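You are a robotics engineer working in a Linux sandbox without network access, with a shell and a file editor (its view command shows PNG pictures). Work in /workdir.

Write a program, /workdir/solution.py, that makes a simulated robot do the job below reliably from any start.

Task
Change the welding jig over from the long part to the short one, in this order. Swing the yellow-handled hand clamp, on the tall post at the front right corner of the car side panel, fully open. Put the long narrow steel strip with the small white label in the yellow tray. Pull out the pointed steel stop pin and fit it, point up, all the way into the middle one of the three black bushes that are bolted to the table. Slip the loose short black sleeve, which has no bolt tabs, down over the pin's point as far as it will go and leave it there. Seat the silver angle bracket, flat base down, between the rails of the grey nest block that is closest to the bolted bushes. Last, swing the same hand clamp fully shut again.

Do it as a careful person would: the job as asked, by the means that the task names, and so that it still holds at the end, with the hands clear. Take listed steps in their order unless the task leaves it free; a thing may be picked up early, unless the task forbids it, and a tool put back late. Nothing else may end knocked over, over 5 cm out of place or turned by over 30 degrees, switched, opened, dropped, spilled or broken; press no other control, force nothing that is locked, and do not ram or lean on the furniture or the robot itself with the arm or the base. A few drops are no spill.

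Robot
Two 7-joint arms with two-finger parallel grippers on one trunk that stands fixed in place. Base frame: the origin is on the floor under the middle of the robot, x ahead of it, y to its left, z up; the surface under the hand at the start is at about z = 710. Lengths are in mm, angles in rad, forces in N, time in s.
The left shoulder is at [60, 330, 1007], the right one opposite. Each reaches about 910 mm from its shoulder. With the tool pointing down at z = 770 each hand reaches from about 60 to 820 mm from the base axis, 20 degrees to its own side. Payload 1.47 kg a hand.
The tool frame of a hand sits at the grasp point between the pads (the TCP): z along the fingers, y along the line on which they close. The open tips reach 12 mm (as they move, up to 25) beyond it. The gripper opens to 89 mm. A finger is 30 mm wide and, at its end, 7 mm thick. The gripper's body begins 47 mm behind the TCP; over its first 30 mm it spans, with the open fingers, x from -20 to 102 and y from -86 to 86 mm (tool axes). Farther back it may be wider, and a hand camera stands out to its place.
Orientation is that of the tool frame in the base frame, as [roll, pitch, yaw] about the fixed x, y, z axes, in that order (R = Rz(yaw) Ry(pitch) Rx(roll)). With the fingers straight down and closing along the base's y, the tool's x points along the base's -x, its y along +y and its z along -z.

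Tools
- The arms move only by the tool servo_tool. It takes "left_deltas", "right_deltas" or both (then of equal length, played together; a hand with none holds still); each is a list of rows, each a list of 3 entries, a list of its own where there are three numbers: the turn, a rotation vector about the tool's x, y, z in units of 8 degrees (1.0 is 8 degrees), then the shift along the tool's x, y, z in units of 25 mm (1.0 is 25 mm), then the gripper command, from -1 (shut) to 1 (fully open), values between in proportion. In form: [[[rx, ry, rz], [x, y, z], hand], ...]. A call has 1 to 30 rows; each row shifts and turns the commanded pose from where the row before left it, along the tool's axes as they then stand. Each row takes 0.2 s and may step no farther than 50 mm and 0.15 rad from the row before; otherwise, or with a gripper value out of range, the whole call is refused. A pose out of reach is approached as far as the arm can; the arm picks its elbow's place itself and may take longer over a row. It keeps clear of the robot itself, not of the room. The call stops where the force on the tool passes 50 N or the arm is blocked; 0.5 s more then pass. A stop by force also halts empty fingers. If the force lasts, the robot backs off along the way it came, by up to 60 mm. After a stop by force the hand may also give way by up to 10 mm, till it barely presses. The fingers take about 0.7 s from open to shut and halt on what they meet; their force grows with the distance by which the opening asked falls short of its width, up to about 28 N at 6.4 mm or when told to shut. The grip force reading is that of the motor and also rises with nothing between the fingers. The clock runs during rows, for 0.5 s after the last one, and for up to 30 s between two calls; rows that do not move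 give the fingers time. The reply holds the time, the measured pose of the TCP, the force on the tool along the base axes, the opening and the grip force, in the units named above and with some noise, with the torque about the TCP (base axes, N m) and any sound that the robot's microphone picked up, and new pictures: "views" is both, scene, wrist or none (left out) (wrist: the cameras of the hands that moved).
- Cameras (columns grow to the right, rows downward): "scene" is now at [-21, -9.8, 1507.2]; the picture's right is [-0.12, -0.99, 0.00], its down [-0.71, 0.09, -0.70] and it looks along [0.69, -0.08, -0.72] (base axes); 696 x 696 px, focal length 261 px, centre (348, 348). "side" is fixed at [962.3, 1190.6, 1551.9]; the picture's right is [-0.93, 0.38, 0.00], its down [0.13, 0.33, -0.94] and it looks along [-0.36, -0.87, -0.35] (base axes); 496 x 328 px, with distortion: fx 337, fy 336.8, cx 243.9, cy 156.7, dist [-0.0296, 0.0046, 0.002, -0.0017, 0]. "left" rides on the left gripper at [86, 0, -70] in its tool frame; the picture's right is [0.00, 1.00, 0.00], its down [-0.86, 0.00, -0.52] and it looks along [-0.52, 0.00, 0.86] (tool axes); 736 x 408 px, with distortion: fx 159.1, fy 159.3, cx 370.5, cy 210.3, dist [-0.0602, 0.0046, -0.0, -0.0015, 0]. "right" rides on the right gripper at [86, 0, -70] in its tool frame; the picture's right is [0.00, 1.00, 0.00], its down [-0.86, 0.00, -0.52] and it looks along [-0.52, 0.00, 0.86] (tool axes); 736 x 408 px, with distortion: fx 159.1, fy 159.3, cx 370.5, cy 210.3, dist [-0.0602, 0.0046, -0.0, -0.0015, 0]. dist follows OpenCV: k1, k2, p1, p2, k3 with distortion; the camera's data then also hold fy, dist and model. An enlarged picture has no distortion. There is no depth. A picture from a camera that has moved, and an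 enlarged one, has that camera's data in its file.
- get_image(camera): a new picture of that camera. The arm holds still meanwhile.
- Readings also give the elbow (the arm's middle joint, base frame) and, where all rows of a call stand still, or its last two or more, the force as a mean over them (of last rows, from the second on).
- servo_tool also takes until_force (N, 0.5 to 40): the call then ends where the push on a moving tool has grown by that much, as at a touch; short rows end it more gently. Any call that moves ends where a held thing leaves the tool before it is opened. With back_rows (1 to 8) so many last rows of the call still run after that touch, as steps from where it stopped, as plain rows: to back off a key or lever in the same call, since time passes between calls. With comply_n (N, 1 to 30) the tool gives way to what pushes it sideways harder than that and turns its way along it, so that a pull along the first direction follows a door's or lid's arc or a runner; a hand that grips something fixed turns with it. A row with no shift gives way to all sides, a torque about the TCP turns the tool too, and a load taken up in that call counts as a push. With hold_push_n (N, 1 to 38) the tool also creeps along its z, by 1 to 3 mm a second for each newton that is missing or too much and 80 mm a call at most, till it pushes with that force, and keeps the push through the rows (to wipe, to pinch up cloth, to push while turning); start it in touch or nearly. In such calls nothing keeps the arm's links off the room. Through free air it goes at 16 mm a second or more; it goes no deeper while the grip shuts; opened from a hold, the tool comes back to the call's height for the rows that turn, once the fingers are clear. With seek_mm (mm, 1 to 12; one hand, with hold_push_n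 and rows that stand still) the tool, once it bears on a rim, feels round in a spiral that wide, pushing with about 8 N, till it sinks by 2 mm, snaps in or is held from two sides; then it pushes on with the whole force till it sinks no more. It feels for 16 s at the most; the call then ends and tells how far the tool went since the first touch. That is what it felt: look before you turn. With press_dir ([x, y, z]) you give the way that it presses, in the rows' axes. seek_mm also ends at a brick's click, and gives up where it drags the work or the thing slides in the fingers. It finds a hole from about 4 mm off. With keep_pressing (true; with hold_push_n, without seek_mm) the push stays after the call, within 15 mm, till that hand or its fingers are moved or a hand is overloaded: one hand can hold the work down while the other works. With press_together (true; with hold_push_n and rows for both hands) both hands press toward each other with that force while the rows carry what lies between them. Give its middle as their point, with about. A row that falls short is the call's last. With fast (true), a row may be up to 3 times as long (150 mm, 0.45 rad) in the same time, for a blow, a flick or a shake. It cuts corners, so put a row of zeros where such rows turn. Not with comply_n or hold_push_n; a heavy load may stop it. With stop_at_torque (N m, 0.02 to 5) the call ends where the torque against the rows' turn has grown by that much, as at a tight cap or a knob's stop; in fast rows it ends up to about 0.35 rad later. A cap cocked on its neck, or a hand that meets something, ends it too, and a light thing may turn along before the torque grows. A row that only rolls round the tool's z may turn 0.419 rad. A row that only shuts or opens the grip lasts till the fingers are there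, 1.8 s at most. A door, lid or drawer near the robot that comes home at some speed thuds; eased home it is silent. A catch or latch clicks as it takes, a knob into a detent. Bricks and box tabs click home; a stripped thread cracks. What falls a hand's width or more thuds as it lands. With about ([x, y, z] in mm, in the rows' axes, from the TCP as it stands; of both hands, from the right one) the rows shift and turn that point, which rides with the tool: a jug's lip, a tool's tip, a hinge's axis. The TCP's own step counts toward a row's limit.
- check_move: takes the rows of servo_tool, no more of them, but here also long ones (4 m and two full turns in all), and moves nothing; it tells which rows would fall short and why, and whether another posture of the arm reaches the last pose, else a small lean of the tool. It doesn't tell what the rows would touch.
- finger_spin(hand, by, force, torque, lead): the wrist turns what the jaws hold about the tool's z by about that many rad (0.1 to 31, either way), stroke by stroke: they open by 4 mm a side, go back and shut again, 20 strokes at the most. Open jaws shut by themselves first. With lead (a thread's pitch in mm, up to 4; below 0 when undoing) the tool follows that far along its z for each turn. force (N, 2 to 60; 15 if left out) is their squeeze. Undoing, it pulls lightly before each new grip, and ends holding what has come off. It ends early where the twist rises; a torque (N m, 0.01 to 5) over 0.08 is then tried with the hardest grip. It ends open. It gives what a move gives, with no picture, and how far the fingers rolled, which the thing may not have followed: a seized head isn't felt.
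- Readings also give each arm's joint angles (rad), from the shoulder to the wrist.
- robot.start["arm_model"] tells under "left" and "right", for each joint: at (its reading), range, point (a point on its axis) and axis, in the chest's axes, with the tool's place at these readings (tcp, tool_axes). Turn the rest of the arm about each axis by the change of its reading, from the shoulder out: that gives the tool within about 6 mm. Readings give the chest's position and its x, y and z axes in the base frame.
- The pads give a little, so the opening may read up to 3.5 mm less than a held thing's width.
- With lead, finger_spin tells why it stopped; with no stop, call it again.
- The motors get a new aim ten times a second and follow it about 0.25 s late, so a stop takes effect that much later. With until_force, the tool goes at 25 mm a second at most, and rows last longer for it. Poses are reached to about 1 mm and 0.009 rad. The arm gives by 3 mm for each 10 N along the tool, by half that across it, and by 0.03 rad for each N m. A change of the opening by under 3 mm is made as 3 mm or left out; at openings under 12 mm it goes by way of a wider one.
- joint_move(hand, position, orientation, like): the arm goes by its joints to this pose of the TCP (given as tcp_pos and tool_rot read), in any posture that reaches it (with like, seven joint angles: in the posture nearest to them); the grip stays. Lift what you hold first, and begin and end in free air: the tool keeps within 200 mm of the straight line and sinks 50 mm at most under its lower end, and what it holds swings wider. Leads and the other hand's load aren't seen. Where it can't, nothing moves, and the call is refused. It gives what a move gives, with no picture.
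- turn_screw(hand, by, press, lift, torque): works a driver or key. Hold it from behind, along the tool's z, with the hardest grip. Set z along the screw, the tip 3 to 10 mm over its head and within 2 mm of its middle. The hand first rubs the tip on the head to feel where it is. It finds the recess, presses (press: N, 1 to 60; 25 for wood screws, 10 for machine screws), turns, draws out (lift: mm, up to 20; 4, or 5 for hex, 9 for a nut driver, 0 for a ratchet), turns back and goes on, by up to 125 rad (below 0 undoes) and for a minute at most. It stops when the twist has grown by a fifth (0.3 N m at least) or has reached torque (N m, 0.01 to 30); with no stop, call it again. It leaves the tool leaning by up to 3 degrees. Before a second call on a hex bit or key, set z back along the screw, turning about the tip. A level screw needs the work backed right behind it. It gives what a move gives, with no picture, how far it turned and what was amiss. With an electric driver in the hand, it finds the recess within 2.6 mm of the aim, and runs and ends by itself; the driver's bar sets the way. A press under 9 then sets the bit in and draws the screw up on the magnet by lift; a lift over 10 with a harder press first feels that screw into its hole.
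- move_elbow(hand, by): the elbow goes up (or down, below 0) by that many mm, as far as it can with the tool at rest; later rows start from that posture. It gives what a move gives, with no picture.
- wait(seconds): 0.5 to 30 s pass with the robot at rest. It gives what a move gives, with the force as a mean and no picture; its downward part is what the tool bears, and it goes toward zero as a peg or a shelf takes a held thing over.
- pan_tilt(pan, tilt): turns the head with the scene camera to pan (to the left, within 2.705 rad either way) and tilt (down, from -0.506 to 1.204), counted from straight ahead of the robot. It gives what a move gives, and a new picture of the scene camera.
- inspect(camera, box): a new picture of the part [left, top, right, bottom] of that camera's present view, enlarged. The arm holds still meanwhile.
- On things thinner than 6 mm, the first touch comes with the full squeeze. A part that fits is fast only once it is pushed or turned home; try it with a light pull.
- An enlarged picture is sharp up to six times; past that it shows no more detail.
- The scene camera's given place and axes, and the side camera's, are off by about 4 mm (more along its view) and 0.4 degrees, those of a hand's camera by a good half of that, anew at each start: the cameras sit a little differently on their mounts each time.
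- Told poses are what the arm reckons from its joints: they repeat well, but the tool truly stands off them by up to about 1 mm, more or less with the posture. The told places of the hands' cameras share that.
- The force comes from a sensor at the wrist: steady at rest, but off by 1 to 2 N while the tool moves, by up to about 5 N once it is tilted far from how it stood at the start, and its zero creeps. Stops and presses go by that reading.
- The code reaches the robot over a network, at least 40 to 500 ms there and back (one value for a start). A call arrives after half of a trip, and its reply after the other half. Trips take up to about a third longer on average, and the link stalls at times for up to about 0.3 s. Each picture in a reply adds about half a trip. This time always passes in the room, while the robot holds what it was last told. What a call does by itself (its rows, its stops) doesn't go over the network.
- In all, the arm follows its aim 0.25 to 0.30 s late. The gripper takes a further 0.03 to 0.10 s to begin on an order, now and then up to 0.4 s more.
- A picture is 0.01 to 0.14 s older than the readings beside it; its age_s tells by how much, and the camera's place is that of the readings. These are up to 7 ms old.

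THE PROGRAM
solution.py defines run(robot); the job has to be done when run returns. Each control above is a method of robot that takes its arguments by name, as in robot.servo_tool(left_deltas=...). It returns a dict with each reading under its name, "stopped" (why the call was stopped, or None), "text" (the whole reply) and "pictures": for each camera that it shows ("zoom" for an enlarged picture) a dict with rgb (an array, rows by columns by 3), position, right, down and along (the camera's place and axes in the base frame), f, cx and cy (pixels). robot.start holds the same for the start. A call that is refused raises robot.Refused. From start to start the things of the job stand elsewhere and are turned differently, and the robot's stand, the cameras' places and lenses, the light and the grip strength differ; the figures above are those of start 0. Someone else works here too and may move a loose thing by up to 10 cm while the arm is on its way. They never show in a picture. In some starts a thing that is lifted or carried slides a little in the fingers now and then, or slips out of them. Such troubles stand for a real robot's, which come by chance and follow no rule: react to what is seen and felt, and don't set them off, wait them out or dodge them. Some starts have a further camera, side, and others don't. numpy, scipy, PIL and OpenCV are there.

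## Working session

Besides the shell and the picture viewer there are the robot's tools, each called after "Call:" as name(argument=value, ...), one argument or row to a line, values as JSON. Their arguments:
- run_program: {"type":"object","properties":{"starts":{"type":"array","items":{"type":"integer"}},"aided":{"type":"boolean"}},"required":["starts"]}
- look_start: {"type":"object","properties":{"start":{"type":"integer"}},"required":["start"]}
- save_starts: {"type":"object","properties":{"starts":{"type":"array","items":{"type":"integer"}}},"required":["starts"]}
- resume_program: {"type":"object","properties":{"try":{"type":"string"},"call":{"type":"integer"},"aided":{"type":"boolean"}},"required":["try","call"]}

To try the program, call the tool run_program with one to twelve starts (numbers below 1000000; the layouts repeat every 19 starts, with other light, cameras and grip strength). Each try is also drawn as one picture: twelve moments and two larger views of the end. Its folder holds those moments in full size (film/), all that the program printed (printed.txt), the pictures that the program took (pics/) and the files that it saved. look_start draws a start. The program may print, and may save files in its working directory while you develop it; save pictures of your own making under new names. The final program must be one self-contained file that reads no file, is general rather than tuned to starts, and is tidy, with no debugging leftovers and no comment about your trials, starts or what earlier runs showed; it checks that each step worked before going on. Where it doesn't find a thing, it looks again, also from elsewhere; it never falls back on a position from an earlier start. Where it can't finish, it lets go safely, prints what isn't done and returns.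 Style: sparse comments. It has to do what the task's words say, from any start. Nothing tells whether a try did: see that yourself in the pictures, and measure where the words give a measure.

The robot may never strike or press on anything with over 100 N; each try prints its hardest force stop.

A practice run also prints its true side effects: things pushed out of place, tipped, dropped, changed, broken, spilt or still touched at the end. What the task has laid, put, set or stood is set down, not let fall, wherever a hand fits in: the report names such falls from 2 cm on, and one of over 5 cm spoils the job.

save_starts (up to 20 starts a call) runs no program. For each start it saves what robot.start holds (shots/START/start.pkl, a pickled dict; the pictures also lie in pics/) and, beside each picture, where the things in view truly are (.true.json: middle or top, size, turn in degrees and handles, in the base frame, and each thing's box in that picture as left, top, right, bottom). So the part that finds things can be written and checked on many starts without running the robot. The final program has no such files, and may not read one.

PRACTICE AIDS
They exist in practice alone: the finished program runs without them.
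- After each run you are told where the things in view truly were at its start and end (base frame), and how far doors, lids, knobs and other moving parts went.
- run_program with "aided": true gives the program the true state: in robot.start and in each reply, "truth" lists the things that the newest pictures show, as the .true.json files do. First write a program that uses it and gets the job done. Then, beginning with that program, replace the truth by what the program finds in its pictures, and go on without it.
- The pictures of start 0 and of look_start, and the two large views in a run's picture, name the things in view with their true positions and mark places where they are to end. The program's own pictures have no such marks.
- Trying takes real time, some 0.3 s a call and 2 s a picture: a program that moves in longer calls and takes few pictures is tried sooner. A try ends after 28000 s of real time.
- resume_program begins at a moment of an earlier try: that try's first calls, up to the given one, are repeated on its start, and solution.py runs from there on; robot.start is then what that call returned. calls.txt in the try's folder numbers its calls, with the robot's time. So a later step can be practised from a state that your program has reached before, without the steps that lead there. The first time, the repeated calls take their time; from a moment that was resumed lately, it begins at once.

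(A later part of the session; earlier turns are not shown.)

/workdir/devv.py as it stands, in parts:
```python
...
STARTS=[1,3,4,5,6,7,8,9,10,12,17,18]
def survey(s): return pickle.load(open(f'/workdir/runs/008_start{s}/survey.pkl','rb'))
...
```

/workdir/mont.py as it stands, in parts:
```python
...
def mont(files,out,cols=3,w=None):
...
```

```bash
cd /workdir && cat devv.py t4.py mont.py x_survey.py; cat dev.py
```

```text
import sys,json,glob,pickle,time,copy
for _f in sorted(glob.glob('/workdir/src/*.py')): exec(compile(open(_f).read(),_f,'exec'))
from dev import loadpic,truth
from mont import mont
np.set_printoptions(precision=2,suppress=True,linewidth=170)
def draw(view,items,k=1,crop=None,size=None,gamma=1):
    im=cv2.resize(view.rgb[...,::-1],None,fx=k,fy=k,interpolation=cv2.INTER_CUBIC).copy();allp=[]
    if gamma!=1: im=(255*(im/255.)**gamma).astype(np.uint8)
    for sh,pose in items:
        pts,px,n=view.edges(sh,pose)
        if not len(px): continue
        off,sure=view.offsets(px,n,max(1.6,.6*view.scale(pose.p)));allp.append(px)
        for (u,v),s in zip((px+.5)*k-.5,sure): cv2.circle(im,(int(round(u*16)),int(round(v*16))),16,(0,255,0) if s>.3 else (0,0,255),-1,cv2.LINE_AA,4)
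    if crop and allp:
        a=np.vstack(allp)*k;lo=np.maximum(a.min(0)-crop,0).astype(int);hi=(a.max(0)+crop).astype(int);im=im[lo[1]:hi[1],lo[0]:hi[0]]
    if size: f=size/max(im.shape[:2]);im=cv2.resize(im,None,fx=f,fy=f,interpolation=cv2.INTER_AREA)
    return im
def bundle(build,x0,sig,bands=(3,2,1.5,1,.7,.6,.5,.5),show=lambda n:True):
    names=list(x0);x=np.array([x0[n] for n in names],float);x00=x.copy();sg=np.array([sig.get(n,3.) for n in names])
    for band in bands:
        base=build(dict(zip(names,x)));obs=[]
        for v,sh,po in base:
            P,T=sh.edges_all(po.local(v.camera.p));ok=~sh.hides(P,po.local(v.camera.p))&v.clear(po.at(P))
            px=v.project(po.at(P));al=unit(v.project(po.at(P+.1*T))-px);n=al[:,::-1]*[1,-1];w=max(band*v.scale(po.p),1.6)
            off,sure=v.offsets(np.clip(px,-50,2000),n,w);obs.append((px,n,off,np.sqrt(sure*ok/(1+(2.5*off/w)**2))/(.7*w),ok,sure))
        J=[]
        for i in range(len(x)):
            xx=x.copy();xx[i]+=1e-3;col=[]
            for (v,sh,po),(px,n,off,w,ok,_) in zip(build(dict(zip(names,xx))),obs):
                P,T=sh.edges_all(po.local(v.camera.p))
                col.append(np.sum((v.project(po.at(P))-px)*n,1)*1e3*w if len(P)==len(px) else 0*w)
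            J.append(np.concatenate(col))
        J=np.vstack([np.array(J).T,np.diag(1/sg)]);r=np.r_[np.concatenate([o[2]*o[3] for o in obs]),(x00-x)/sg]
        x+=np.linalg.lstsq(J,r,rcond=None)[0]
    sd=np.sqrt(np.diag(np.linalg.inv(J.T@J)))
    print(' '.join(f'{n}={v:.2f}({s:.2f})' for n,v,s in zip(names,x,sd) if show(n)));print('support',[round(float(o[5][o[4]].mean()),2) for o in obs])
    return dict(zip(names,x))
def edges_all(self,eye):
    points, tangents = [self.points], [self.tangents]
    for frame, r0, z0, r1, z1 in self.cones:
        e = frame.local(eye)
        reach = (r0 + (r1 - r0) * (e[2] - z0) / (z1 - z0)) / (length(e[:2]) + 1e-9)
        for sign in (-1, 1) if abs(reach) < 1 else ():
            out = ring(1, 1, azimuth(e) + sign * np.arccos(reach))[0]
            a, b = frame.at([r0 * out + z0 * Z, r1 * out + z1 * Z])
            points.append(self.samples(a, b));tangents.append(np.tile(unit(b - a), (len(points[-1]), 1)))
    return np.vstack(points), np.vstack(tangents)
Shape.edges_all=edges_all
def withmount(v,x,s=''):
    w=copy.copy(v);w.camera=v.camera@Pose([x[s+'mx'],x[s+'my'],x[s+'mz']],turn(rad([x[s+'rx'],x[s+'ry'],x[s+'rz']])));return w
M0=dict(mx=0,my=0,mz=0,rx=0,ry=0,rz=0);MS=dict(mx=3,my=3,mz=4,rx=.3,ry=.3,rz=.3)
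STARTS=[1,3,4,5,6,7,8,9,10,12,17,18]
def survey(s): return pickle.load(open(f'/workdir/runs/008_start{s}/survey.pkl','rb'))
def shotview(d): return View(d['pic'],Pose(*d['cam']),[(fingers(d['open']),Pose(*d['tool']))])
def tpose(T,name,dz=None):
    t=T[name];c=np.array(t.get('centre',t.get('top')),float)
    if 'foot_top_z' in t: c[2]=t['foot_top_z'][0]
    return Pose(c,turn(rad(t['yaw'])*Z))
from devv import *
def spots_in(v,step,z=710):
    spots=grid(np.arange(150,780,step),np.arange(-600,800,step),[z]);return spots[v.covers(v.project(spots),10)]
which=sys.argv[1:]
for s in STARTS:
    d=survey(s);T=d['truth'];V=[View(t) for t in d['tiles']];t0=time.time()
    mb=np.array(T['middle pin bush']['top']);off=mb-[530,100,710]
    for w in which:
        th=globals()['make_'+w]();t0=time.time()
        if w=='clamp':
            v=V[3];sp=grid(np.arange(550,1000,25),np.arange(-350,250,6),np.arange(1050,1300,6));shut=Pose(R=turn(HANDLE_LEAN*Y))
            sp=sp[th.shown(v,shut.at(th.marks)+sp[:,None])==1];sp=sp[v.tones(sp)==BLACK];n=len(sp)
            r=search(v,th.shape,[Pose(R=turn(a*Z))@shut for a in rad([-15,0,15])],sp,6,8)
            r=distinct([fit(v,th.shape,p,[30,10,15,1,2,9],5)[::-1] for _,p in r],30,4);t=np.array(T['front right hand clamp']['pivot'])
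            print(s,w,n,f'{time.time()-t0:.1f}s',[(round(sc,2),(p.p-t).round().tolist(),round(np.degrees(azimuth(p.R[:,0])))) for sc,p in r]);continue
        r=[]
        for v in V[:3]:
            sp=spots_in(v,6)
            if w=='strip': sp[:,2]+=38*(np.abs(sp[:,:2]-(np.array([550,340])+off[:2]))<60).all(1)
            r+=th.hunt(v,th.rests[0],sp)
        r=distinct(r,25,6)
        print(s,w,f'{time.time()-t0:.1f}s',[(round(sc,2),(p.p-off)[:2].round().astype(int).tolist(),round(float(th.shown(v,p.at(th.marks))),1) if 0 else round(np.degrees(azimuth(p.R[:,0])))) for sc,p in r[:5]])
import sys,cv2,numpy as np
def mont(files,out,cols=3,w=None):
    ims=[cv2.imread(f) if isinstance(f,str) else f for f in files]
    if w: ims=[cv2.resize(i,(w,int(i.shape[0]*w/i.shape[1])),interpolation=cv2.INTER_AREA) for i in ims]
    H=max(i.shape[0] for i in ims);W=max(i.shape[1] for i in ims)
    rows=(len(ims)+cols-1)//cols
    M=np.zeros((rows*H,cols*W,3),np.uint8)
    for k,i in enumerate(ims):
        M[k//cols*H:k//cols*H+i.shape[0],k%cols*W:k%cols*W+i.shape[1]]=i if i.ndim==3 else i[...,None]
    cv2.imwrite(out,M)
if __name__=='__main__':
    mont(sys.argv[3:],'v/a.png',int(sys.argv[1]),int(sys.argv[2]) or None)
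import pickle
def run(robot):
    L,R=arms=[Arm(robot,s) for s in('left','right')];out={'shots':[]}
    T={t['name']:t for t in robot.start['truth']}
    for a in arms:
        a.unwind();a.read(robot.wait(seconds=.5));m=a.mount
        ok=a.calibrate()
        if not ok: print('calib failed',a.side)
    r=robot.pan_tilt(pan=0,tilt=.8);head=View(r['pictures']['scene']);out['head']=r['pictures']['scene'];T.update({t['name']:t for t in r['truth']});out['truth']=dict(T)
    out['tiles']=[robot.inspect(camera='scene',box=head.box(np.array(c,float),rr))['pictures']['zoom'] for c,rr in [((480,-300,710),280),((480,100,710),280),((480,500,710),280),((740,-60,1250),260)]]
    def shot(a,name,c,rel,d,radius,lean=0):
        c=np.array(c,float);b=azimuth(c-a.shoulder);Q=tool_axes(b+rad(rel),rad(lean)*np.array([np.sin(b),-np.cos(b),0]))
        try: a.move(Pose(c-Q[:,2]*d,Q))
        except Trouble as e: print(name,rel,e,a.reply[a.side+'_joint angles']);return
        cam=a.pose@a.mount;r=robot.inspect(camera=a.side,box=View(a.lens,cam).box(c,radius))
        out['shots'].append(dict(name=name,side=a.side,pic=r['pictures']['zoom'],cam=(cam.p,cam.R),tool=(a.pose.p,a.pose.R),open=a.opening,q=a.reply[a.side+'_joint angles'],truth={t['name']:t for t in a.reply['truth']}))
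    c=T['gusset bracket']['centre']
    shot(L,'bracket',c,60,200,170)
    for rel in(120,35,-50,-135): shot(L,'bracket',c,rel,80,55)
    c=T['spare bush']['centre'];shot(L,'sleeve',c,-60,100,150,5);shot(L,'sleeve',c,0,90,40,5)
    shot(L,'bush',np.add(T['middle pin bush']['top'],[0,0,20]),30,90,50,10)
    c=T['right bracket nest']['top']
    for rel in(0,90): shot(L,'nest',c,rel,100,80)
    L.move(L.home)
    shot(R,'pin',T['locating pin']['centre'],-20,90,60,10);shot(R,'tray',T['pin tray']['centre'],0,110,150)
    R.move(R.home)
    c=np.add(T['front right hand clamp']['pivot'],[25,2,85])
    for h,l,d in [(35,75,170),(8,85,150)]:
        Q=leaning(rad(h),rad(l));R.move(Pose(c-Q[:,2]*d,Q));cam=R.pose@R.mount;r=robot.inspect(camera='right',box=View(R.lens,cam).box(c,150))
        out['shots'].append(dict(name='clamp',side='right',pic=r['pictures']['zoom'],cam=(cam.p,cam.R),tool=(R.pose.p,R.pose.R),open=R.opening,q=R.reply['right_joint angles'],truth={t['name']:t for t in R.reply['truth']}))
    pickle.dump(out,open('survey.pkl','wb'))
import numpy as np, pickle, json, glob, cv2
from scipy.spatial.transform import Rotation as Rot
from scipy.optimize import least_squares
np.set_printoptions(precision=2, suppress=True, linewidth=160)
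def rv(v): return Rot.from_rotvec(v).as_matrix()
def unit(v): v=np.asarray(v,float); return v/np.linalg.norm(v)
def rz(a): return rv([0,0,a])
DOWN=np.diag([-1.,1,-1])
def tool(yaw,lean=0.):
    # lean>0: fingers point outward along heading yaw
    return rz(yaw)@rv([0,-lean,0])@DOWN
class Kin:
    def __init__(s,start,h):
        m=start['arm_model'][h]; s.at=np.array(m['at']); s.rng=np.array(m['range'])
        c=np.array(start['chest position'])
        s.pt=np.array(m['point'])+c; s.ax=np.array([unit(a) for a in m['axis']]); s.tcp=np.array(m['tcp'])+c; s.R=np.array(m['tool_axes']).T
    def fk(s,q):
        R=np.eye(3);t=np.zeros(3);P=[];A=[]
        for i in range(7):
            p=R@s.pt[i]+t;a=R@s.ax[i];P.append(p);A.append(a)
            Q=rv(a*(q[i]-s.at[i]));R=Q@R;t=Q@(t-p)+p
        return R@s.tcp+t,R@s.R,np.array(P),np.array(A)
    def ik(s,p,R,q0,it=100):
        q=np.array(q0,float)
        for k in range(it):
            x,Q,P,A=s.fk(q)
            e=np.r_[p-x,300*Rot.from_matrix(R@Q.T).as_rotvec()]
            if np.linalg.norm(e)<.2: break
            J=np.vstack([np.cross(A,x-P).T,300*A.T])
            dq=J.T@np.linalg.solve(J@J.T+100*np.eye(6),e)
            dq*=min(1,.3/np.abs(dq).max())
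            q=np.clip(q+dq,s.rng[:,0]+.03,s.rng[:,1]-.03)
        return q,np.linalg.norm(e)
def load(s): return pickle.load(open(f'/workdir/shots/{s}/start.pkl','rb'))
def truth(s):
    d={}
    for f in glob.glob(f'/workdir/shots/{s%19}/pics/*.true.json'):
        for t in json.load(open(f))['things']: d[t['name']]=t
    return d
def loadpic(f):
    d=json.load(open(f.replace('.png','.json')))
    d={k:(np.array(v,float) if isinstance(v,list) else v) for k,v in d.items()}
    d['rgb']=cv2.imread(f)[...,::-1].copy(); return d
class Arm:
    def __init__(s,robot,h):
        s.r=robot;s.h=h;s.g=1.;s.upd(robot.start)
    def upd(s,o):
        s.o=o;h=s.h
        s.p=np.array(o[h+'_tcp_pos'],float);s.R=Rot.from_euler('xyz',o[h+'_tool_rot']).as_matrix()
        s.f=np.array(o[h+'_wrist_force']);s.t=np.array(o[h+'_ft_torque']);s.open=o[h+'_opening'];s.q=np.array(o[h+'_joint angles'])
    def rows(s,wps,step=40,turn=.12):
        p,R=s.p,s.R;out=[]
        for P,Q in wps:
            P=np.array(P,float);Q=R if Q is None else Q
            w=Rot.from_matrix(R.T@Q).as_rotvec()
            n=int(max(1,np.ceil(max(np.linalg.norm(P-p)/step,np.linalg.norm(w)/turn))))
            d=(P-p)/n
            for k in range(n):
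                out.append([list(w/n/np.radians(8)),list(R.T@d/25),s.g]);R=R@rv(w/n)
            p=P
        return out
    def play(s,rows,**kw):
        for i in range(0,len(rows),30):
            o=s.r.servo_tool(**{s.h+'_deltas':rows[i:i+30]},**kw);s.upd(o)
            if o['stopped']: break
        return o
    def go(s,p,R=None,step=40,turn=.12,**kw):
        o=s.play(s.rows([(p,R)],step,turn),**kw)
        s.log('go',np.array(p)-s.p,None if R is None else np.degrees(Rot.from_matrix(R@s.R.T).as_rotvec()));return o
    def grip(s,g,**kw):
        s.g=g;o=s.play([[[0,0,0],[0,0,0],g]],**kw);s.log('grip',g);return o
    def log(s,*a):
        print(f"{s.o['t']:.1f}",s.h[0],*a,'p',s.p,'f',s.f,'tq',s.t,'o',s.open,s.o[s.h+'_grip_force'],s.o['stopped'] or '',[l for l in s.o['text'].split('\n') if 'sound' in l or 'hear' in l] or '')
def projd(p,X):
    d=np.asarray(X,float)-p['position'];z=d@p['along'];x=d@p['right']/z;y=d@p['down']/z
    if 'dist' in p:
        k1,k2,p1,p2,k3=p['dist'];r=x*x+y*y;g=1+k1*r+k2*r*r+k3*r**3
        x,y=x*g+2*p1*x*y+p2*(r+2*x*x),y*g+p1*(r+2*y*y)+2*p2*x*y
    return np.stack([p['cx']+p['f']*x,p['cy']+p.get('fy',p['f'])*y],-1)
def handcam(a):
    c=dict(a.r.start['pictures'][a.h]);c['position']=a.p+a.R@[86,0,-70];c['right']=a.R@[0,1,0];c['down']=a.R@[-.857,0,-.515];c['along']=a.R@[-.515,0,.857];return c
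def zoom(a,X,k=4):
    u,v=projd(handcam(a),X);w,h=368/k,204/k
    u=np.clip(u,w,736-w);v=np.clip(v,h,408-h)
    o=a.r.inspect(camera=a.h,box=[int(u-w),int(v-h),int(u+w),int(v+h)]);return o['pictures']['zoom']
FLIP=rz(np.pi)
D=np.radians
BASE=np.diag([1.,-1,-1])
def pose(heading,lean=0.,toward=None):
    t=heading if toward is None else toward
    return rv(lean*np.array([np.sin(t),-np.cos(t),0]))@rz(heading)@BASE
def split(R):
    z=R[:,2];ax=np.cross([0,0,-1.],z);n=np.linalg.norm(ax)
    tilt=ax/n*np.arctan2(n,-z[2]) if n>1e-9 else np.zeros(3)
    Q=rv(-tilt)@R;h=np.arctan2(Q[1,0],Q[0,0])
    return tilt,(h if h>-D(170) else h+2*np.pi)
def _move(s,p,R=None,step=40,turn=.13,**kw):
    R=s.R if R is None else R;p=np.array(p,float)
    t0,h0=split(s.R);t1,h1=split(R)
    n=int(max(1,np.ceil(max(np.linalg.norm(p-s.p)/step,(np.linalg.norm(t1-t0)+abs(h1-h0))/turn))))
    w=[(s.p+(p-s.p)*k,rv(t0+(t1-t0)*k)@rz(h0+(h1-h0)*k)@BASE) for k in np.arange(1,n+1)/n]
    o=s.play(s.rows(w,49,.149),**kw)
    s.log('mv',p-s.p,np.degrees(Rot.from_matrix(R@s.R.T).as_rotvec()));return o
Arm.move=_move
def settle(a,p,R,tol=.35,n=4):
    p=np.array(p,float)
    for k in range(n):
        if np.linalg.norm(a.p-p)<tol: break
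        a.play(a.rows([(p,R)])+[[[0,0,0],[0,0,0],a.g]])
    a.log('settle',k,p-a.p,np.degrees(Rot.from_matrix(R@a.R.T).as_rotvec()))
def gv(w): return w/88.7*2-1
def tr(o,n):
    for t in o.get('truth',[]):
        if t['name']==n: return {k:v for k,v in t.items() if k not in('box','name')}
```

View /workdir/start0/pics/000_scene.png

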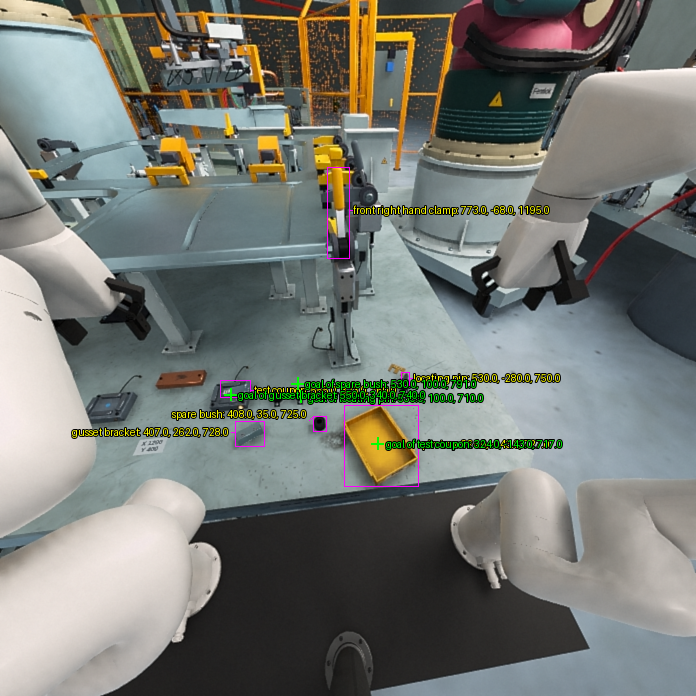

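View /workdir/start0/pics/000_side.png

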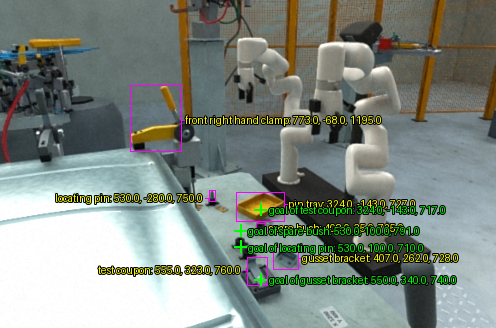

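```bash
cd /workdir && python3 -c "
from devv import *
d=survey(1)
for k,t in d['truth'].items(): print(k,{a:b for a,b in t.items() if a not in('name','box')})
mont([t['rgb'][...,::-1] for t in d['tiles']],'v/a.png',2,696)
print([t['rgb'].shape for t in d['tiles']])
"; ls runs; cat runs/008_start1/calls.txt | head -30
```

```text
front right hand clamp {'centre': [773.0, -68.0, 1195.0], 'handles': [[747.0, -71.0, 1310.0]], 'moves': 'turns', 'axis': [0.09, -1.0, 0.0], 'pivot': [701.0, -75.0, 1175.0], 'now': -0.0, 'shut_open': [0.0, 75.0]}
test coupon {'centre': [555.0, 323.0, 760.0], 'size': [100.0, 32.0, 24.0], 'yaw': -90.0, 'tilt': 10, 'foot_top_z': [740.0, 780.0]}
pin tray {'centre': [301.0, -146.0, 727.0], 'size': [152.0, 200.0, 35.0], 'yaw': 101.0, 'tilt': 0, 'foot_top_z': [710.0, 745.0]}
locating pin {'centre': [530.0, -280.0, 750.0], 'size': [26.0, 26.0, 80.0], 'yaw': -90.0, 'tilt': 0, 'foot_top_z': [710.0, 790.0]}
middle pin bush {'top': [530.0, 100.0, 710.0], 'size': [17.0, 17.0], 'yaw': -90.0}
spare bush {'centre': [396.0, 65.0, 725.0], 'size': [40.0, 40.0, 30.0], 'yaw': 121.0, 'tilt': 0, 'foot_top_z': [710.0, 740.0]}
gusset bracket {'centre': [427.0, 169.0, 728.0], 'size': [80.0, 50.0, 36.0], 'yaw': 79.0, 'tilt': 0, 'foot_top_z': [710.0, 746.0]}
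right bracket nest {'top': [550.0, 340.0, 740.0], 'size': [82.0, 52.0], 'yaw': -90.0}
[(696, 696, 3), (696, 696, 3), (696, 696, 3), (696, 696, 3)]
002_start0
003_start0
004_start0
005_start0
006_start2
007_start0
007_start12
008_start1
008_start10
008_start12
008_start17
008_start18
008_start3
008_start4
008_start5
008_start6
008_start7
008_start8
008_start9
1 4.1 s joint_move
2 5.2 s wait
3 5.2 s inspect
4 9.7 s joint_move
5 10.8 s wait
6 10.8 s inspect
7 12.0 s pan_tilt
8 12.1 s inspect
9 12.2 s inspect
10 12.4 s inspect
11 12.5 s inspect
12 16.3 s servo_tool
13 17.2 s servo_tool
14 17.3 s inspect
15 19.7 s servo_tool
16 19.8 s inspect
17 22.8 s servo_tool
18 22.9 s inspect
19 25.9 s servo_tool
20 26.0 s inspect
21 29.8 s servo_tool
22 29.9 s inspect
23 32.5 s servo_tool
24 32.5 s inspect
25 35.0 s servo_tool
26 35.0 s inspect
27 37.1 s servo_tool
28 37.1 s inspect
29 39.3 s servo_tool
30 40.3 s servo_tool
```

View /workdir/v/a.png

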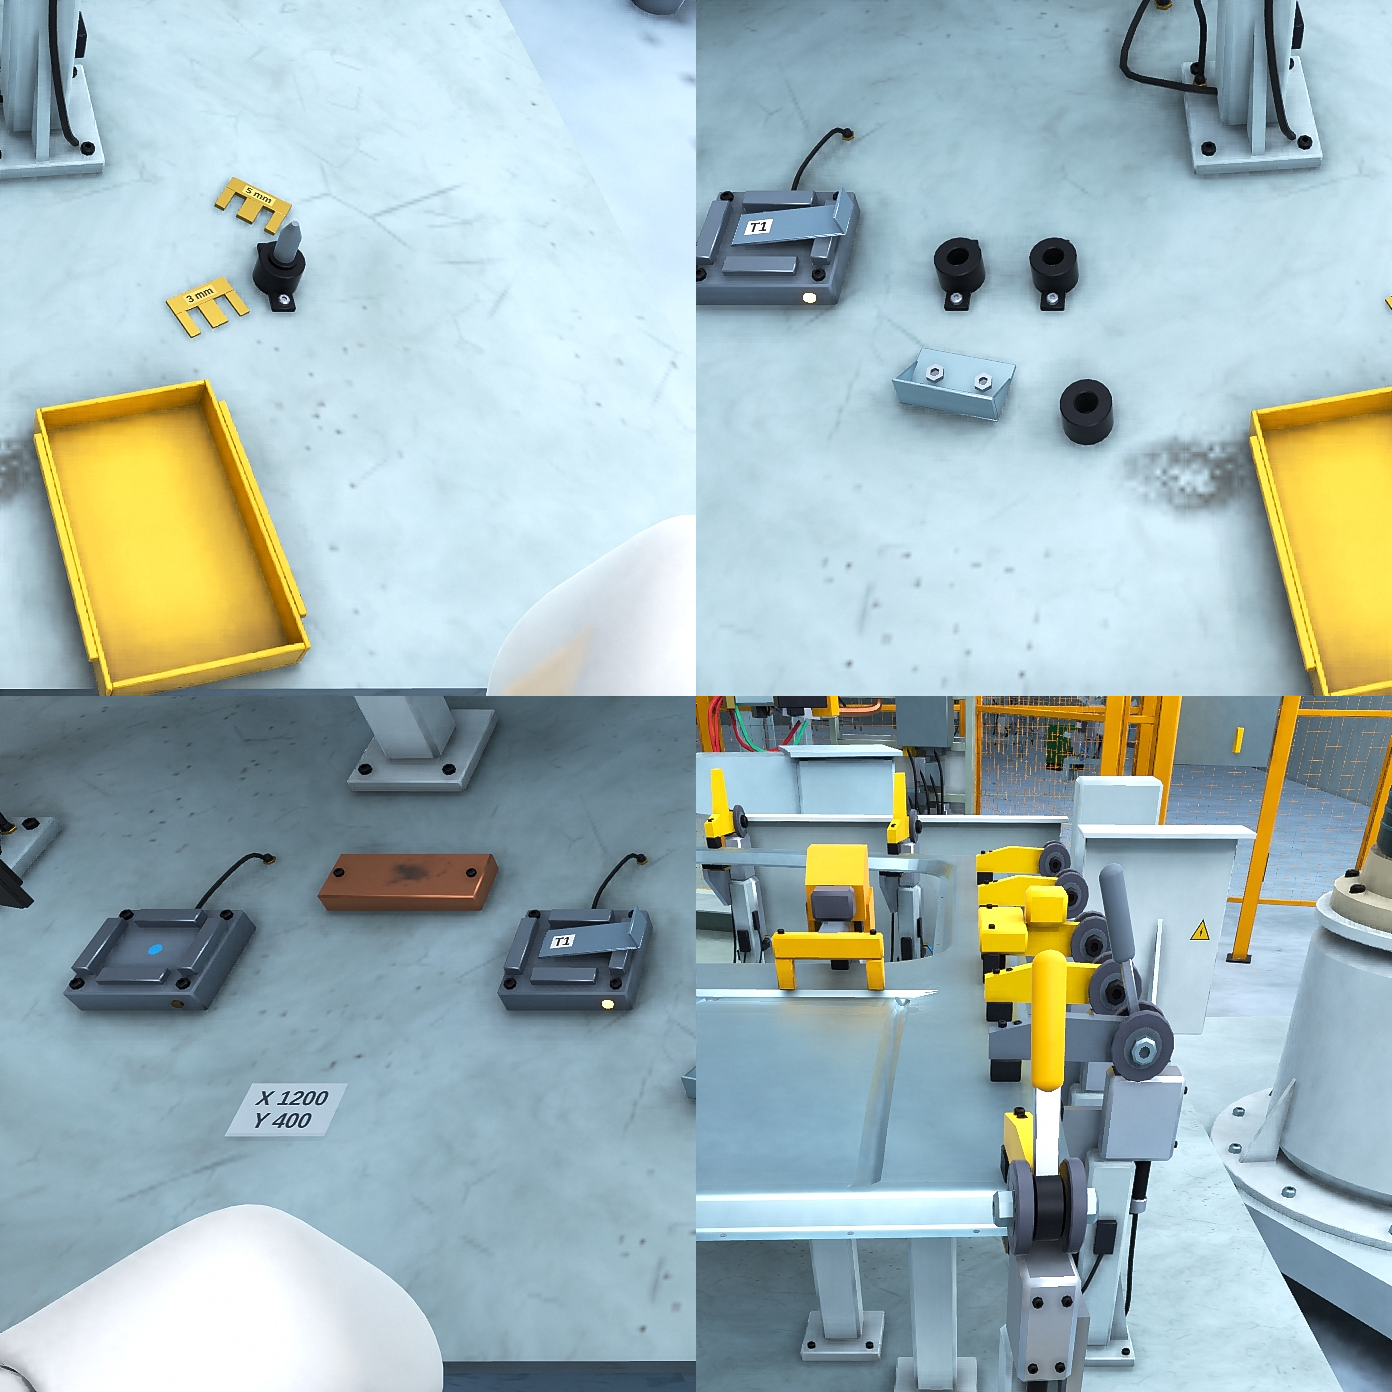

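```bash
cd /workdir && timeout 550 python3 t4.py strip pin sleeve tray; python3 -c "
from devv import *
for s in STARTS:
    T=survey(s)['truth'];off=np.array(T['middle pin bush']['top'])-[530,100,710]
    print(s,[(n[:6],(np.array(T[n]['centre'])-off)[:2].tolist(),T[n]['yaw']) for n in ('spare bush','pin tray','test coupon')])
"
```

```text
1 strip 6.1s [(0.79, [556, 335], -83), (0.67, [755, -88], 176), (0.66, [514, 334], -93), (0.61, [729, -87], 176), (0.6, [751, -88], -3)]
1 pin 0.6s [(0.59, [769, -54], -90), (0.39, [497, 730], 172), (0.37, [654, -94], -178), (0.34, [577, -292], -13), (0.34, [526, -249], 63)]
1 sleeve 0.3s [(0.98, [397, 72], -84), (0.98, [397, 72], 120), (0.97, [397, 72], 48), (0.97, [397, 72], -132), (0.97, [397, 72], -48)]
1 tray 2.0s [(0.97, [302, -140], -79), (0.97, [302, -140], 101), (0.49, [266, -116], -169), (0.49, [266, -116], 11), (0.32, [282, -126], 80)]
3 strip 5.4s [(0.73, [555, 327], -83), (0.64, [513, 326], -93), (0.61, [723, -96], 176), (0.6, [555, 322], 97), (0.6, [711, -95], -4)]
3 pin 0.6s [(0.42, [725, -44], -97), (0.36, [496, 311], 168), (0.36, [487, -268], 176), (0.33, [572, -300], -14), (0.3, [521, -256], 62)]
3 sleeve 0.3s [(0.88, [529, 180], -120), (0.88, [529, 180], 60), (0.87, [529, 180], 24), (0.87, [529, 180], -156), (0.86, [529, 180], 168)]
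3 tray 1.9s [(0.96, [435, -78], 83), (0.96, [435, -78], -97), (0.56, [468, -52], -7), (0.48, [408, -47], -8), (0.47, [392, -42], 173)]
4 strip 5.3s [(0.87, [551, 314], -83), (0.68, [179, -18], 90), (0.64, [507, 724], -90), (0.63, [707, -100], -7), (0.62, [710, -101], 173)]
4 pin 0.6s [(0.32, [511, 76], -68), (0.32, [520, -258], 60), (0.31, [558, -302], -22), (0.29, [485, -274], -168), (0.29, [182, 280], 22)]
4 sleeve 0.3s [(0.96, [397, 92], -12), (0.95, [397, 92], -180), (0.95, [397, 92], 144), (0.95, [397, 92], 36), (0.95, [397, 92], -144)]
4 tray 2.0s [(0.9, [297, -78], 22), (0.88, [297, -78], -158), (0.64, [255, -61], 112), (0.56, [255, -61], -69), (0.52, [263, 3], 23)]
5 strip 5.9s [(0.68, [556, 324], -82), (0.61, [512, 332], -93), (0.59, [747, -90], -3), (0.58, [556, 329], 97), (0.56, [538, 762], -95)]
5 pin 0.7s [(0.43, [765, -20], -3), (0.4, [755, -128], -89), (0.36, [569, -293], -12), (0.36, [784, -59], -82), (0.34, [508, -278], 165)]
5 sleeve 0.3s [(0.84, [530, 186], 48), (0.84, [530, 186], -132), (0.84, [530, 186], 156), (0.84, [530, 186], -24), (0.84, [530, 186], 12)]
5 tray 2.1s [(0.96, [311, -146], 27), (0.96, [311, -146], -153), (0.89, [270, -132], -63), (0.67, [299, -122], -153), (0.66, [299, -122], 27)]
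6 strip 5.6s [(0.85, [553, 321], -82), (0.62, [715, -93], -6), (0.62, [564, 721], -177), (0.6, [510, 328], -93), (0.56, [552, 326], 99)]
6 pin 0.7s [(0.65, [724, -42], -86), (0.41, [727, -71], -91), (0.39, [498, 313], 165), (0.36, [516, 82], -68), (0.35, [515, -281], 164)]
6 sleeve 0.3s [(0.92, [397, 109], 144), (0.92, [397, 109], -36), (0.92, [397, 109], 0), (0.92, [397, 109], 180), (0.92, [397, 109], -132)]
6 tray 1.8s [(0.86, [261, 58], 1), (0.85, [261, 58], -179), (0.48, [261, 30], 1), (0.44, [262, 29], -179), (0.41, [229, 27], 91)]
7 strip 5.4s [(0.85, [542, 318], -82), (0.63, [499, 326], -94), (0.6, [698, -95], -7), (0.58, [711, -96], 173), (0.56, [642, -84], -84)]
7 pin 0.6s [(0.55, [522, 340], 101), (0.51, [704, -42], -93), (0.48, [748, -22], -2), (0.43, [734, 18], 75), (0.42, [710, -73], -90)]
7 sleeve 0.3s [(0.94, [317, 159], 156), (0.94, [317, 159], -24), (0.94, [317, 159], 12), (0.94, [317, 159], -168), (0.93, [317, 159], 48)]
7 tray 1.8s [(0.89, [256, -53], -8), (0.85, [255, -53], 172), (0.62, [259, -25], 172), (0.44, [227, -20], -98), (0.32, [666, 551], 179)]
8 strip 5.5s [(0.83, [560, 317], -82), (0.65, [745, -102], 173), (0.61, [770, -102], 170), (0.6, [720, -99], -7), (0.57, [516, 325], -91)]
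8 pin 0.6s [(0.58, [770, -65], -94), (0.43, [777, -27], 21), (0.38, [714, -40], -169), (0.36, [519, -286], 161), (0.33, [586, -308], -16)]
8 sleeve 0.3s [(0.95, [414, 45], 144), (0.95, [414, 45], -36), (0.94, [414, 45], 108), (0.94, [414, 45], -72), (0.93, [414, 45], 36)]
8 tray 1.7s [(0.74, [303, -276], -7), (0.72, [305, -276], 174), (0.5, [277, -242], 83), (0.5, [277, -242], -97), (0.4, [338, -249], 83)]
9 strip 5.3s [(0.71, [551, 328], -83), (0.69, [509, 329], -93), (0.64, [745, -92], 177), (0.6, [551, 325], 97), (0.6, [712, -90], -3)]
9 pin 0.6s [(0.37, [569, -295], -11), (0.36, [507, -281], 165), (0.34, [770, -128], -87), (0.31, [525, 436], 83), (0.25, [483, -271], -180)]
9 sleeve 0.3s [(0.96, [365, 86], 180), (0.88, [527, 103], 108), (0.88, [527, 103], 48), (0.88, [527, 103], -132), (0.87, [527, 103], -12)]
9 tray 2.0s [(0.9, [376, -86], 177), (0.9, [376, -86], -3), (0.36, [678, 540], 1), (0.34, [380, -7], 178), (0.33, [678, 554], 178)]
10 strip 5.5s [(0.65, [551, 324], -84), (0.64, [758, -88], 176), (0.64, [508, 332], -93), (0.63, [739, -87], -3), (0.63, [718, -86], 176)]
10 pin 0.7s [(0.59, [757, -54], -90), (0.47, [801, -103], -5), (0.41, [760, -18], 11), (0.41, [693, -30], -168), (0.38, [497, 727], 171)]
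10 sleeve 0.4s [(0.89, [525, 187], -96), (0.88, [525, 187], 108), (0.88, [525, 187], -48), (0.88, [525, 187], 72), (0.88, [525, 187], -144)]
10 tray 1.4s [(0.79, [337, -238], 88), (0.64, [337, -238], -90), (0.32, [679, 557], 178), (0.32, [679, 544], -2), (0.31, [307, -269], -1)]
12 strip 5.6s [(0.74, [552, 312], -82), (0.65, [646, -78], 94), (0.6, [509, 736], 89), (0.6, [507, 320], -93), (0.58, [552, 316], 97)]
12 pin 0.7s [(0.42, [126, 279], 106), (0.39, [511, 73], -69), (0.37, [483, -278], -165), (0.35, [477, -274], 152), (0.32, [482, 86], 180)]
12 sleeve 0.3s [(0.96, [380, 61], -108), (0.96, [380, 61], 72), (0.96, [380, 61], 144), (0.96, [380, 61], -36), (0.95, [380, 61], 180)]
12 tray 1.7s [(0.94, [320, -235], -119), (0.8, [320, -235], 62), (0.39, [238, -190], -118), (0.35, [361, -222], 151), (0.34, [279, -248], 151)]
17 strip 5.7s [(0.7, [555, 337], -83), (0.64, [556, 332], 96), (0.6, [513, 337], -93), (0.59, [684, -23], 6), (0.57, [672, -58], 94)]
17 pin 0.7s [(0.59, [761, -52], -94), (0.58, [718, -33], -98), (0.41, [766, -14], 12), (0.4, [700, -28], -168), (0.38, [761, 24], 84)]
17 sleeve 0.4s [(0.89, [417, -32], -108), (0.89, [417, -32], 72), (0.89, [417, -32], 36), (0.89, [417, -32], -144), (0.89, [417, -32], -24)]
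17 tray 1.9s [(0.85, [362, -249], -8), (0.77, [361, -247], 171), (0.45, [355, -283], -9), (0.41, [396, -223], 81), (0.36, [685, 563], -2)]
18 strip 6.0s [(0.73, [544, 328], -84), (0.63, [761, -113], 6), (0.61, [748, -114], -174), (0.59, [779, -111], -175), (0.59, [748, -88], 179)]
18 pin 0.7s [(0.6, [726, -128], -84), (0.37, [500, -283], 168), (0.36, [752, -125], -85), (0.35, [761, 8], 87), (0.31, [565, -296], -12)]
18 sleeve 0.4s [(0.85, [519, 183], 156), (0.85, [519, 183], -24), (0.85, [519, 183], 36), (0.85, [519, 183], -144), (0.83, [519, 183], 120)]
18 tray 2.0s [(0.91, [283, -252], -84), (0.91, [283, -252], 96), (0.48, [328, -247], -85), (0.4, [328, -245], 96)]
1 [('spare ', [396.0, 65.0], 121.0), ('pin tr', [301.0, -146.0], 101.0), ('test c', [555.0, 323.0], -90.0)]
3 [('spare ', [358.0, 130.0], -141.0), ('pin tr', [437.0, -78.0], 83.0), ('test c', [555.0, 323.0], -90.0)]
4 [('spare ', [400.0, 96.0], 37.0), ('pin tr', [300.0, -75.0], -158.0), ('test c', [555.0, 323.0], -90.0)]
5 [('spare ', [351.0, 33.0], 29.0), ('pin tr', [312.0, -152.0], 27.0), ('test c', [555.0, 323.0], -90.0)]
6 [('spare ', [396.0, 108.0], 41.0), ('pin tr', [260.0, 58.0], -179.0), ('test c', [555.0, 323.0], -90.0)]
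7 [('spare ', [328.0, 159.0], -70.0), ('pin tr', [266.0, -54.0], -8.0), ('test c', [555.0, 323.0], -90.0)]
8 [('spare ', [408.0, 48.0], 35.0), ('pin tr', [297.0, -272.0], -7.0), ('test c', [555.0, 323.0], -90.0)]
9 [('spare ', [368.0, 83.0], -89.0), ('pin tr', [379.0, -89.0], -3.0), ('test c', [555.0, 323.0], -90.0)]
10 [('spare ', [373.0, 50.0], -74.0), ('pin tr', [342.0, -248.0], -92.0), ('test c', [555.0, 323.0], -90.0)]
12 [('spare ', [385.0, 66.0], 105.0), ('pin tr', [328.0, -231.0], 62.0), ('test c', [555.0, 323.0], -90.0)]
17 [('spare ', [416.0, -41.0], -173.0), ('pin tr', [360.0, -258.0], 171.0), ('test c', [555.0, 323.0], -90.0)]
18 [('spare ', [363.0, 123.0], -82.0), ('pin tr', [294.0, -252.0], -85.0), ('test c', [555.0, 323.0], -90.0)]
```

```bash
cd /workdir && ls runs/003_start0 runs/004_start0 runs/005_start0 runs/007_start12; grep -l -i "clamp" runs/*/printed.txt; for r in 002 003; do echo == $r; cut -c1-230 runs/${r}_start0/printed.txt | head -40; done
```

```text
runs/003_start0:
calls.txt
film
film.png
pics
printed.txt
solution.py

runs/004_start0:
calls.txt
film
film.png
pics
printed.txt
solution.py

runs/005_start0:
calls.txt
film
film.png
pics
printed.txt
solution.py

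runs/007_start12:
calls.txt
film
film.png
pics
printed.txt
solution.py
survey.pkl
runs/002_start0/printed.txt
runs/007_start0/printed.txt
runs/007_start12/printed.txt
== 002
/workdir/runs/002_start0 ['.link', 'solution.py', 'printed.txt', 'pics'] True ['Refused', 'start']
[{'name': 'front right hand clamp', 'centre': [773.0, -68.0, 1195.0], 'handles': [[747.0, -71.0, 1310.0]], 'moves': 'turns', 'axis': [0.09, -1.0, 0.0], 'pivot': [701.0, -75.0, 1175.0], 'now': -0.0, 'shut_open': [0.0, 75.0]}, {'nam
{'position': array([ -21. ,   -9.8, 1507.2]), 'right': array([-0.1193, -0.9929,  0.    ]), 'down': array([-0.7101,  0.0854, -0.6989]), 'along': array([ 0.6939, -0.0834, -0.7152]), 'f': 1567.2, 'cx': 414.0, 'cy': 1098.0, 'age_s': 0
{'position': array([ -21. ,   -9.8, 1507.2]), 'right': array([-0.1193, -0.9929,  0.    ]), 'down': array([-0.7101,  0.0854, -0.6989]), 'along': array([ 0.6939, -0.0834, -0.7152]), 'f': 3029.9, 'cx': 1740.0, 'cy': -162.4, 'age_s': 
{'position': array([ -21. ,   -9.8, 1507.2]), 'right': array([-0.1193, -0.9929,  0.    ]), 'down': array([-0.7101,  0.0853, -0.6989]), 'along': array([ 0.6939, -0.0834, -0.7152]), 'f': 3029.9, 'cx': 1055.6, 'cy': -185.6, 'age_s': 
{'position': array([ -21. ,   -9.8, 1507.2]), 'right': array([-0.1193, -0.9929,  0.    ]), 'down': array([-0.7101,  0.0853, -0.6989]), 'along': array([ 0.6939, -0.0834, -0.7152]), 'f': 3029.9, 'cx': -290.0, 'cy': -11.6, 'age_s': 0
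{'position': array([ -21. ,   -9.8, 1507.2]), 'right': array([-0.1193, -0.9929,  0.    ]), 'down': array([-0.7101,  0.0853, -0.6989]), 'along': array([ 0.6939, -0.0834, -0.7152]), 'f': 3029.9, 'cx': 1519.6, 'cy': -603.2, 'age_s': 
{'position': array([ -21. ,   -9.8, 1507.2]), 'right': array([-0.1193, -0.9929,  0.    ]), 'down': array([-0.7101,  0.0853, -0.6989]), 'along': array([ 0.6939, -0.0834, -0.7152]), 'f': 3029.9, 'cx': 696.0, 'cy': -522.0, 'age_s': 0
{'position': array([ -21. ,   -9.8, 1507.2]), 'right': array([-0.1193, -0.9929,  0.    ]), 'down': array([-0.7101,  0.0853, -0.6989]), 'along': array([ 0.6939, -0.0834, -0.7152]), 'f': 1567.2, 'cx': 174.0, 'cy': -210.0, 'age_s': 0
{'position': array([ -21. ,   -9.8, 1507.2]), 'right': array([-0.1193, -0.9929,  0.    ]), 'down': array([-0.7101,  0.0854, -0.6989]), 'along': array([ 0.6939, -0.0834, -0.7152]), 'f': 783.6, 'cx': 582.0, 'cy': 219.0, 'age_s': 0.0
3.00 times; it has an f, cx and cy of its own
{'position': array([ 962.3, 1190.6, 1551.9]), 'right': array([-0.925 ,  0.3799,  0.    ]), 'down': array([ 0.1337,  0.3255, -0.936 ]), 'along': array([-0.3556, -0.8659, -0.3519]), 'f': 1085.5, 'cx': 519.2, 'cy': 281.4, 'age_s': 0.
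{'position': array([ 241.5,  330.5, 1300.1]), 'right': array([ 0.0018,  1.    , -0.0037]), 'down': array([8.572e-01, 4.000e-04, 5.149e-01]), 'along': array([ 0.5149, -0.0042, -0.8572]), 'f': 705.4, 'cx': 507.7, 'cy': 320.6, 'age_s
== 003
2.4 l go [ 0.7 -0.9  0. ] [-0.02 -0.29 -0.03] p [399.3 330.9 950. ] f [ 0.2 -0.1 -0.1] tq [0.01 0.02 0.  ] o 88.7 0.1  
4.4 l go [-1.5  0.4 -1.6] [-0.26  0.11  0.09] p [546.5 334.6 826.6] f [ 0.4  0.  -0.1] tq [-0.01  0.03  0.  ] o 88.7 0.0  
[-2.08 -0.57  2.    2.12  0.68  0.89  2.66]
8.1 l go [0.7 0.7 0.2] [0.11 0.21 0.1 ] p [549.3 339.3 824.8] f [-0.1  0.  -0.3] tq [ 0.   -0.02  0.  ] o 88.7 0.0  
[-2.33 -0.4   2.28  2.13  0.43  0.78  1.24]
11.9 l go [-0.4 -0.1  0. ] [0.03 0.   0.  ] p [555.4 335.1 825. ] f [ 0.   0.1 -0.2] tq [-0.01 -0.01  0.  ] o 88.7 0.0  
[-2.55 -0.35  2.52  2.12  0.29  0.76 -0.22]
15.7 l go [0.2 0.  0.6] [0.11 0.09 0.01] p [549.8 330.  824.4] f [-0.3  0.3 -0.3] tq [-0.03 -0.05 -0.01] o 88.7 0.1  
[-2.53 -0.33  2.51  2.14  0.29  0.75 -1.78]
18.0 l go [-0.17  0.64 -1.1 ] [ 0.01  0.02 -0.12] p [404.9 256.9 826.1] f [ 1.2  0.2 -0.4] tq [-0.03  0.13  0.01] o 88.7 0.1  
[-2.37  0.16  2.57  2.65 -0.15  0.63 -1.72]
21.9 l go [-0.54 -0.37  0.7 ] [ 0.   -0.19 -0.07] p [412.  260.1 824.3] f [ 0.   0.  -0.2] tq [0. 0. 0.] o 88.7 0.1  
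[-2.36  0.13  2.54  2.62 -0.12  0.63 -0.18]
25.6 l go [ 0.87 -0.44 -0.6 ] [0.2  0.13 0.09] p [408.4 266.9 825.6] f [ 0.1  0.1 -0.1] tq [0.   0.02 0.  ] o 88.7 0.1  
[-2.37  0.16  2.53  2.64 -0.15  0.63  1.39]
29.4 l go [-0.26  0.37 -0.5 ] [-0.34  0.04 -0.44] p [402.8 263.9 825.5] f [ 0.2  0.3 -0.1] tq [-0.04  0.02  0.01] o 88.7 0.0  
[-2.4   0.17  2.58  2.66 -0.16  0.63  2.99]
31.4 l go [  -0.6 -183.    -0.4] [ 0.61 -0.06 21.92] p [403.6 218.  825.4] f [ 0.2  0.3 -0.1] tq [-0.04  0.03  0.  ] o 88.7 0.0  
[-2.76  0.11  3.07  2.62  0.01  0.63  3.06]
34.6 l go [-0.1 -0.7 -0.1] [ 0.   -0.32 -0.01] p [408.1  40.7 825.1] f [0.3 0.2 0. ] tq [-0.01  0.03  0.  ] o 88.7 0.1  
[-1.94 -0.19  2.63  2.29  0.15  0.7   2.15]
38.3 l go [ 0.  -0.3  0.1] [-0.03 -0.11 -0.03] p [525.  100.3 824.9] f [ 0.4  0.6 -0.1] tq [-0.09  0.05  0.  ] o 88.7 0.2  
[-1.67 -0.73  1.98  1.97  0.81  1.    3.06]
42.2 l go [ 0.   0.1 -0.1] [ 0.17  0.03 -0.01] p [530.  104.9 825.1] f [0.2 0.1 0. ] tq [-0.01  0.03  0.  ] o 88.7 0.0  
[-1.87 -0.54  2.24  1.99  0.56  0.87  1.63]
46.0 l go [0.2 0.6 0.1] [0.03 0.23 0.17] p [534.8  99.4 824.9] f [ 0.3  0.2 -0.1] tq [-0.03  0.03  0.  ] o 88.7 0.0  
[-2.11 -0.45  2.52  1.98  0.35  0.82  0.21]
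t: 46.0
left_tcp_pos: [534.8, 99.4, 824.9]
left_tool_rot: [3.141, -0.004, -0.003]
left_wrist_force: [0.3, 0.2, -0.1]
left_ft_torque: [-0.03, 0.03, 0.0]
left_opening: 88.7
left_grip_force: 0.0
left_joint angles: [-2.11, -0.45, 2.517, 1.981, 0.354, 0.817, 0.206]
left_elbow: [172.0, 203.0, 1252.1]
right_tcp_pos: [326.9, -329.9, 1229.4]
right_tool_rot: [-3.141, 0.0, 3.141]
right_wrist_force: [-0.3, 0.1, 0.0]
right_ft_torque: [-0.01, -0.05, 0.01]
```

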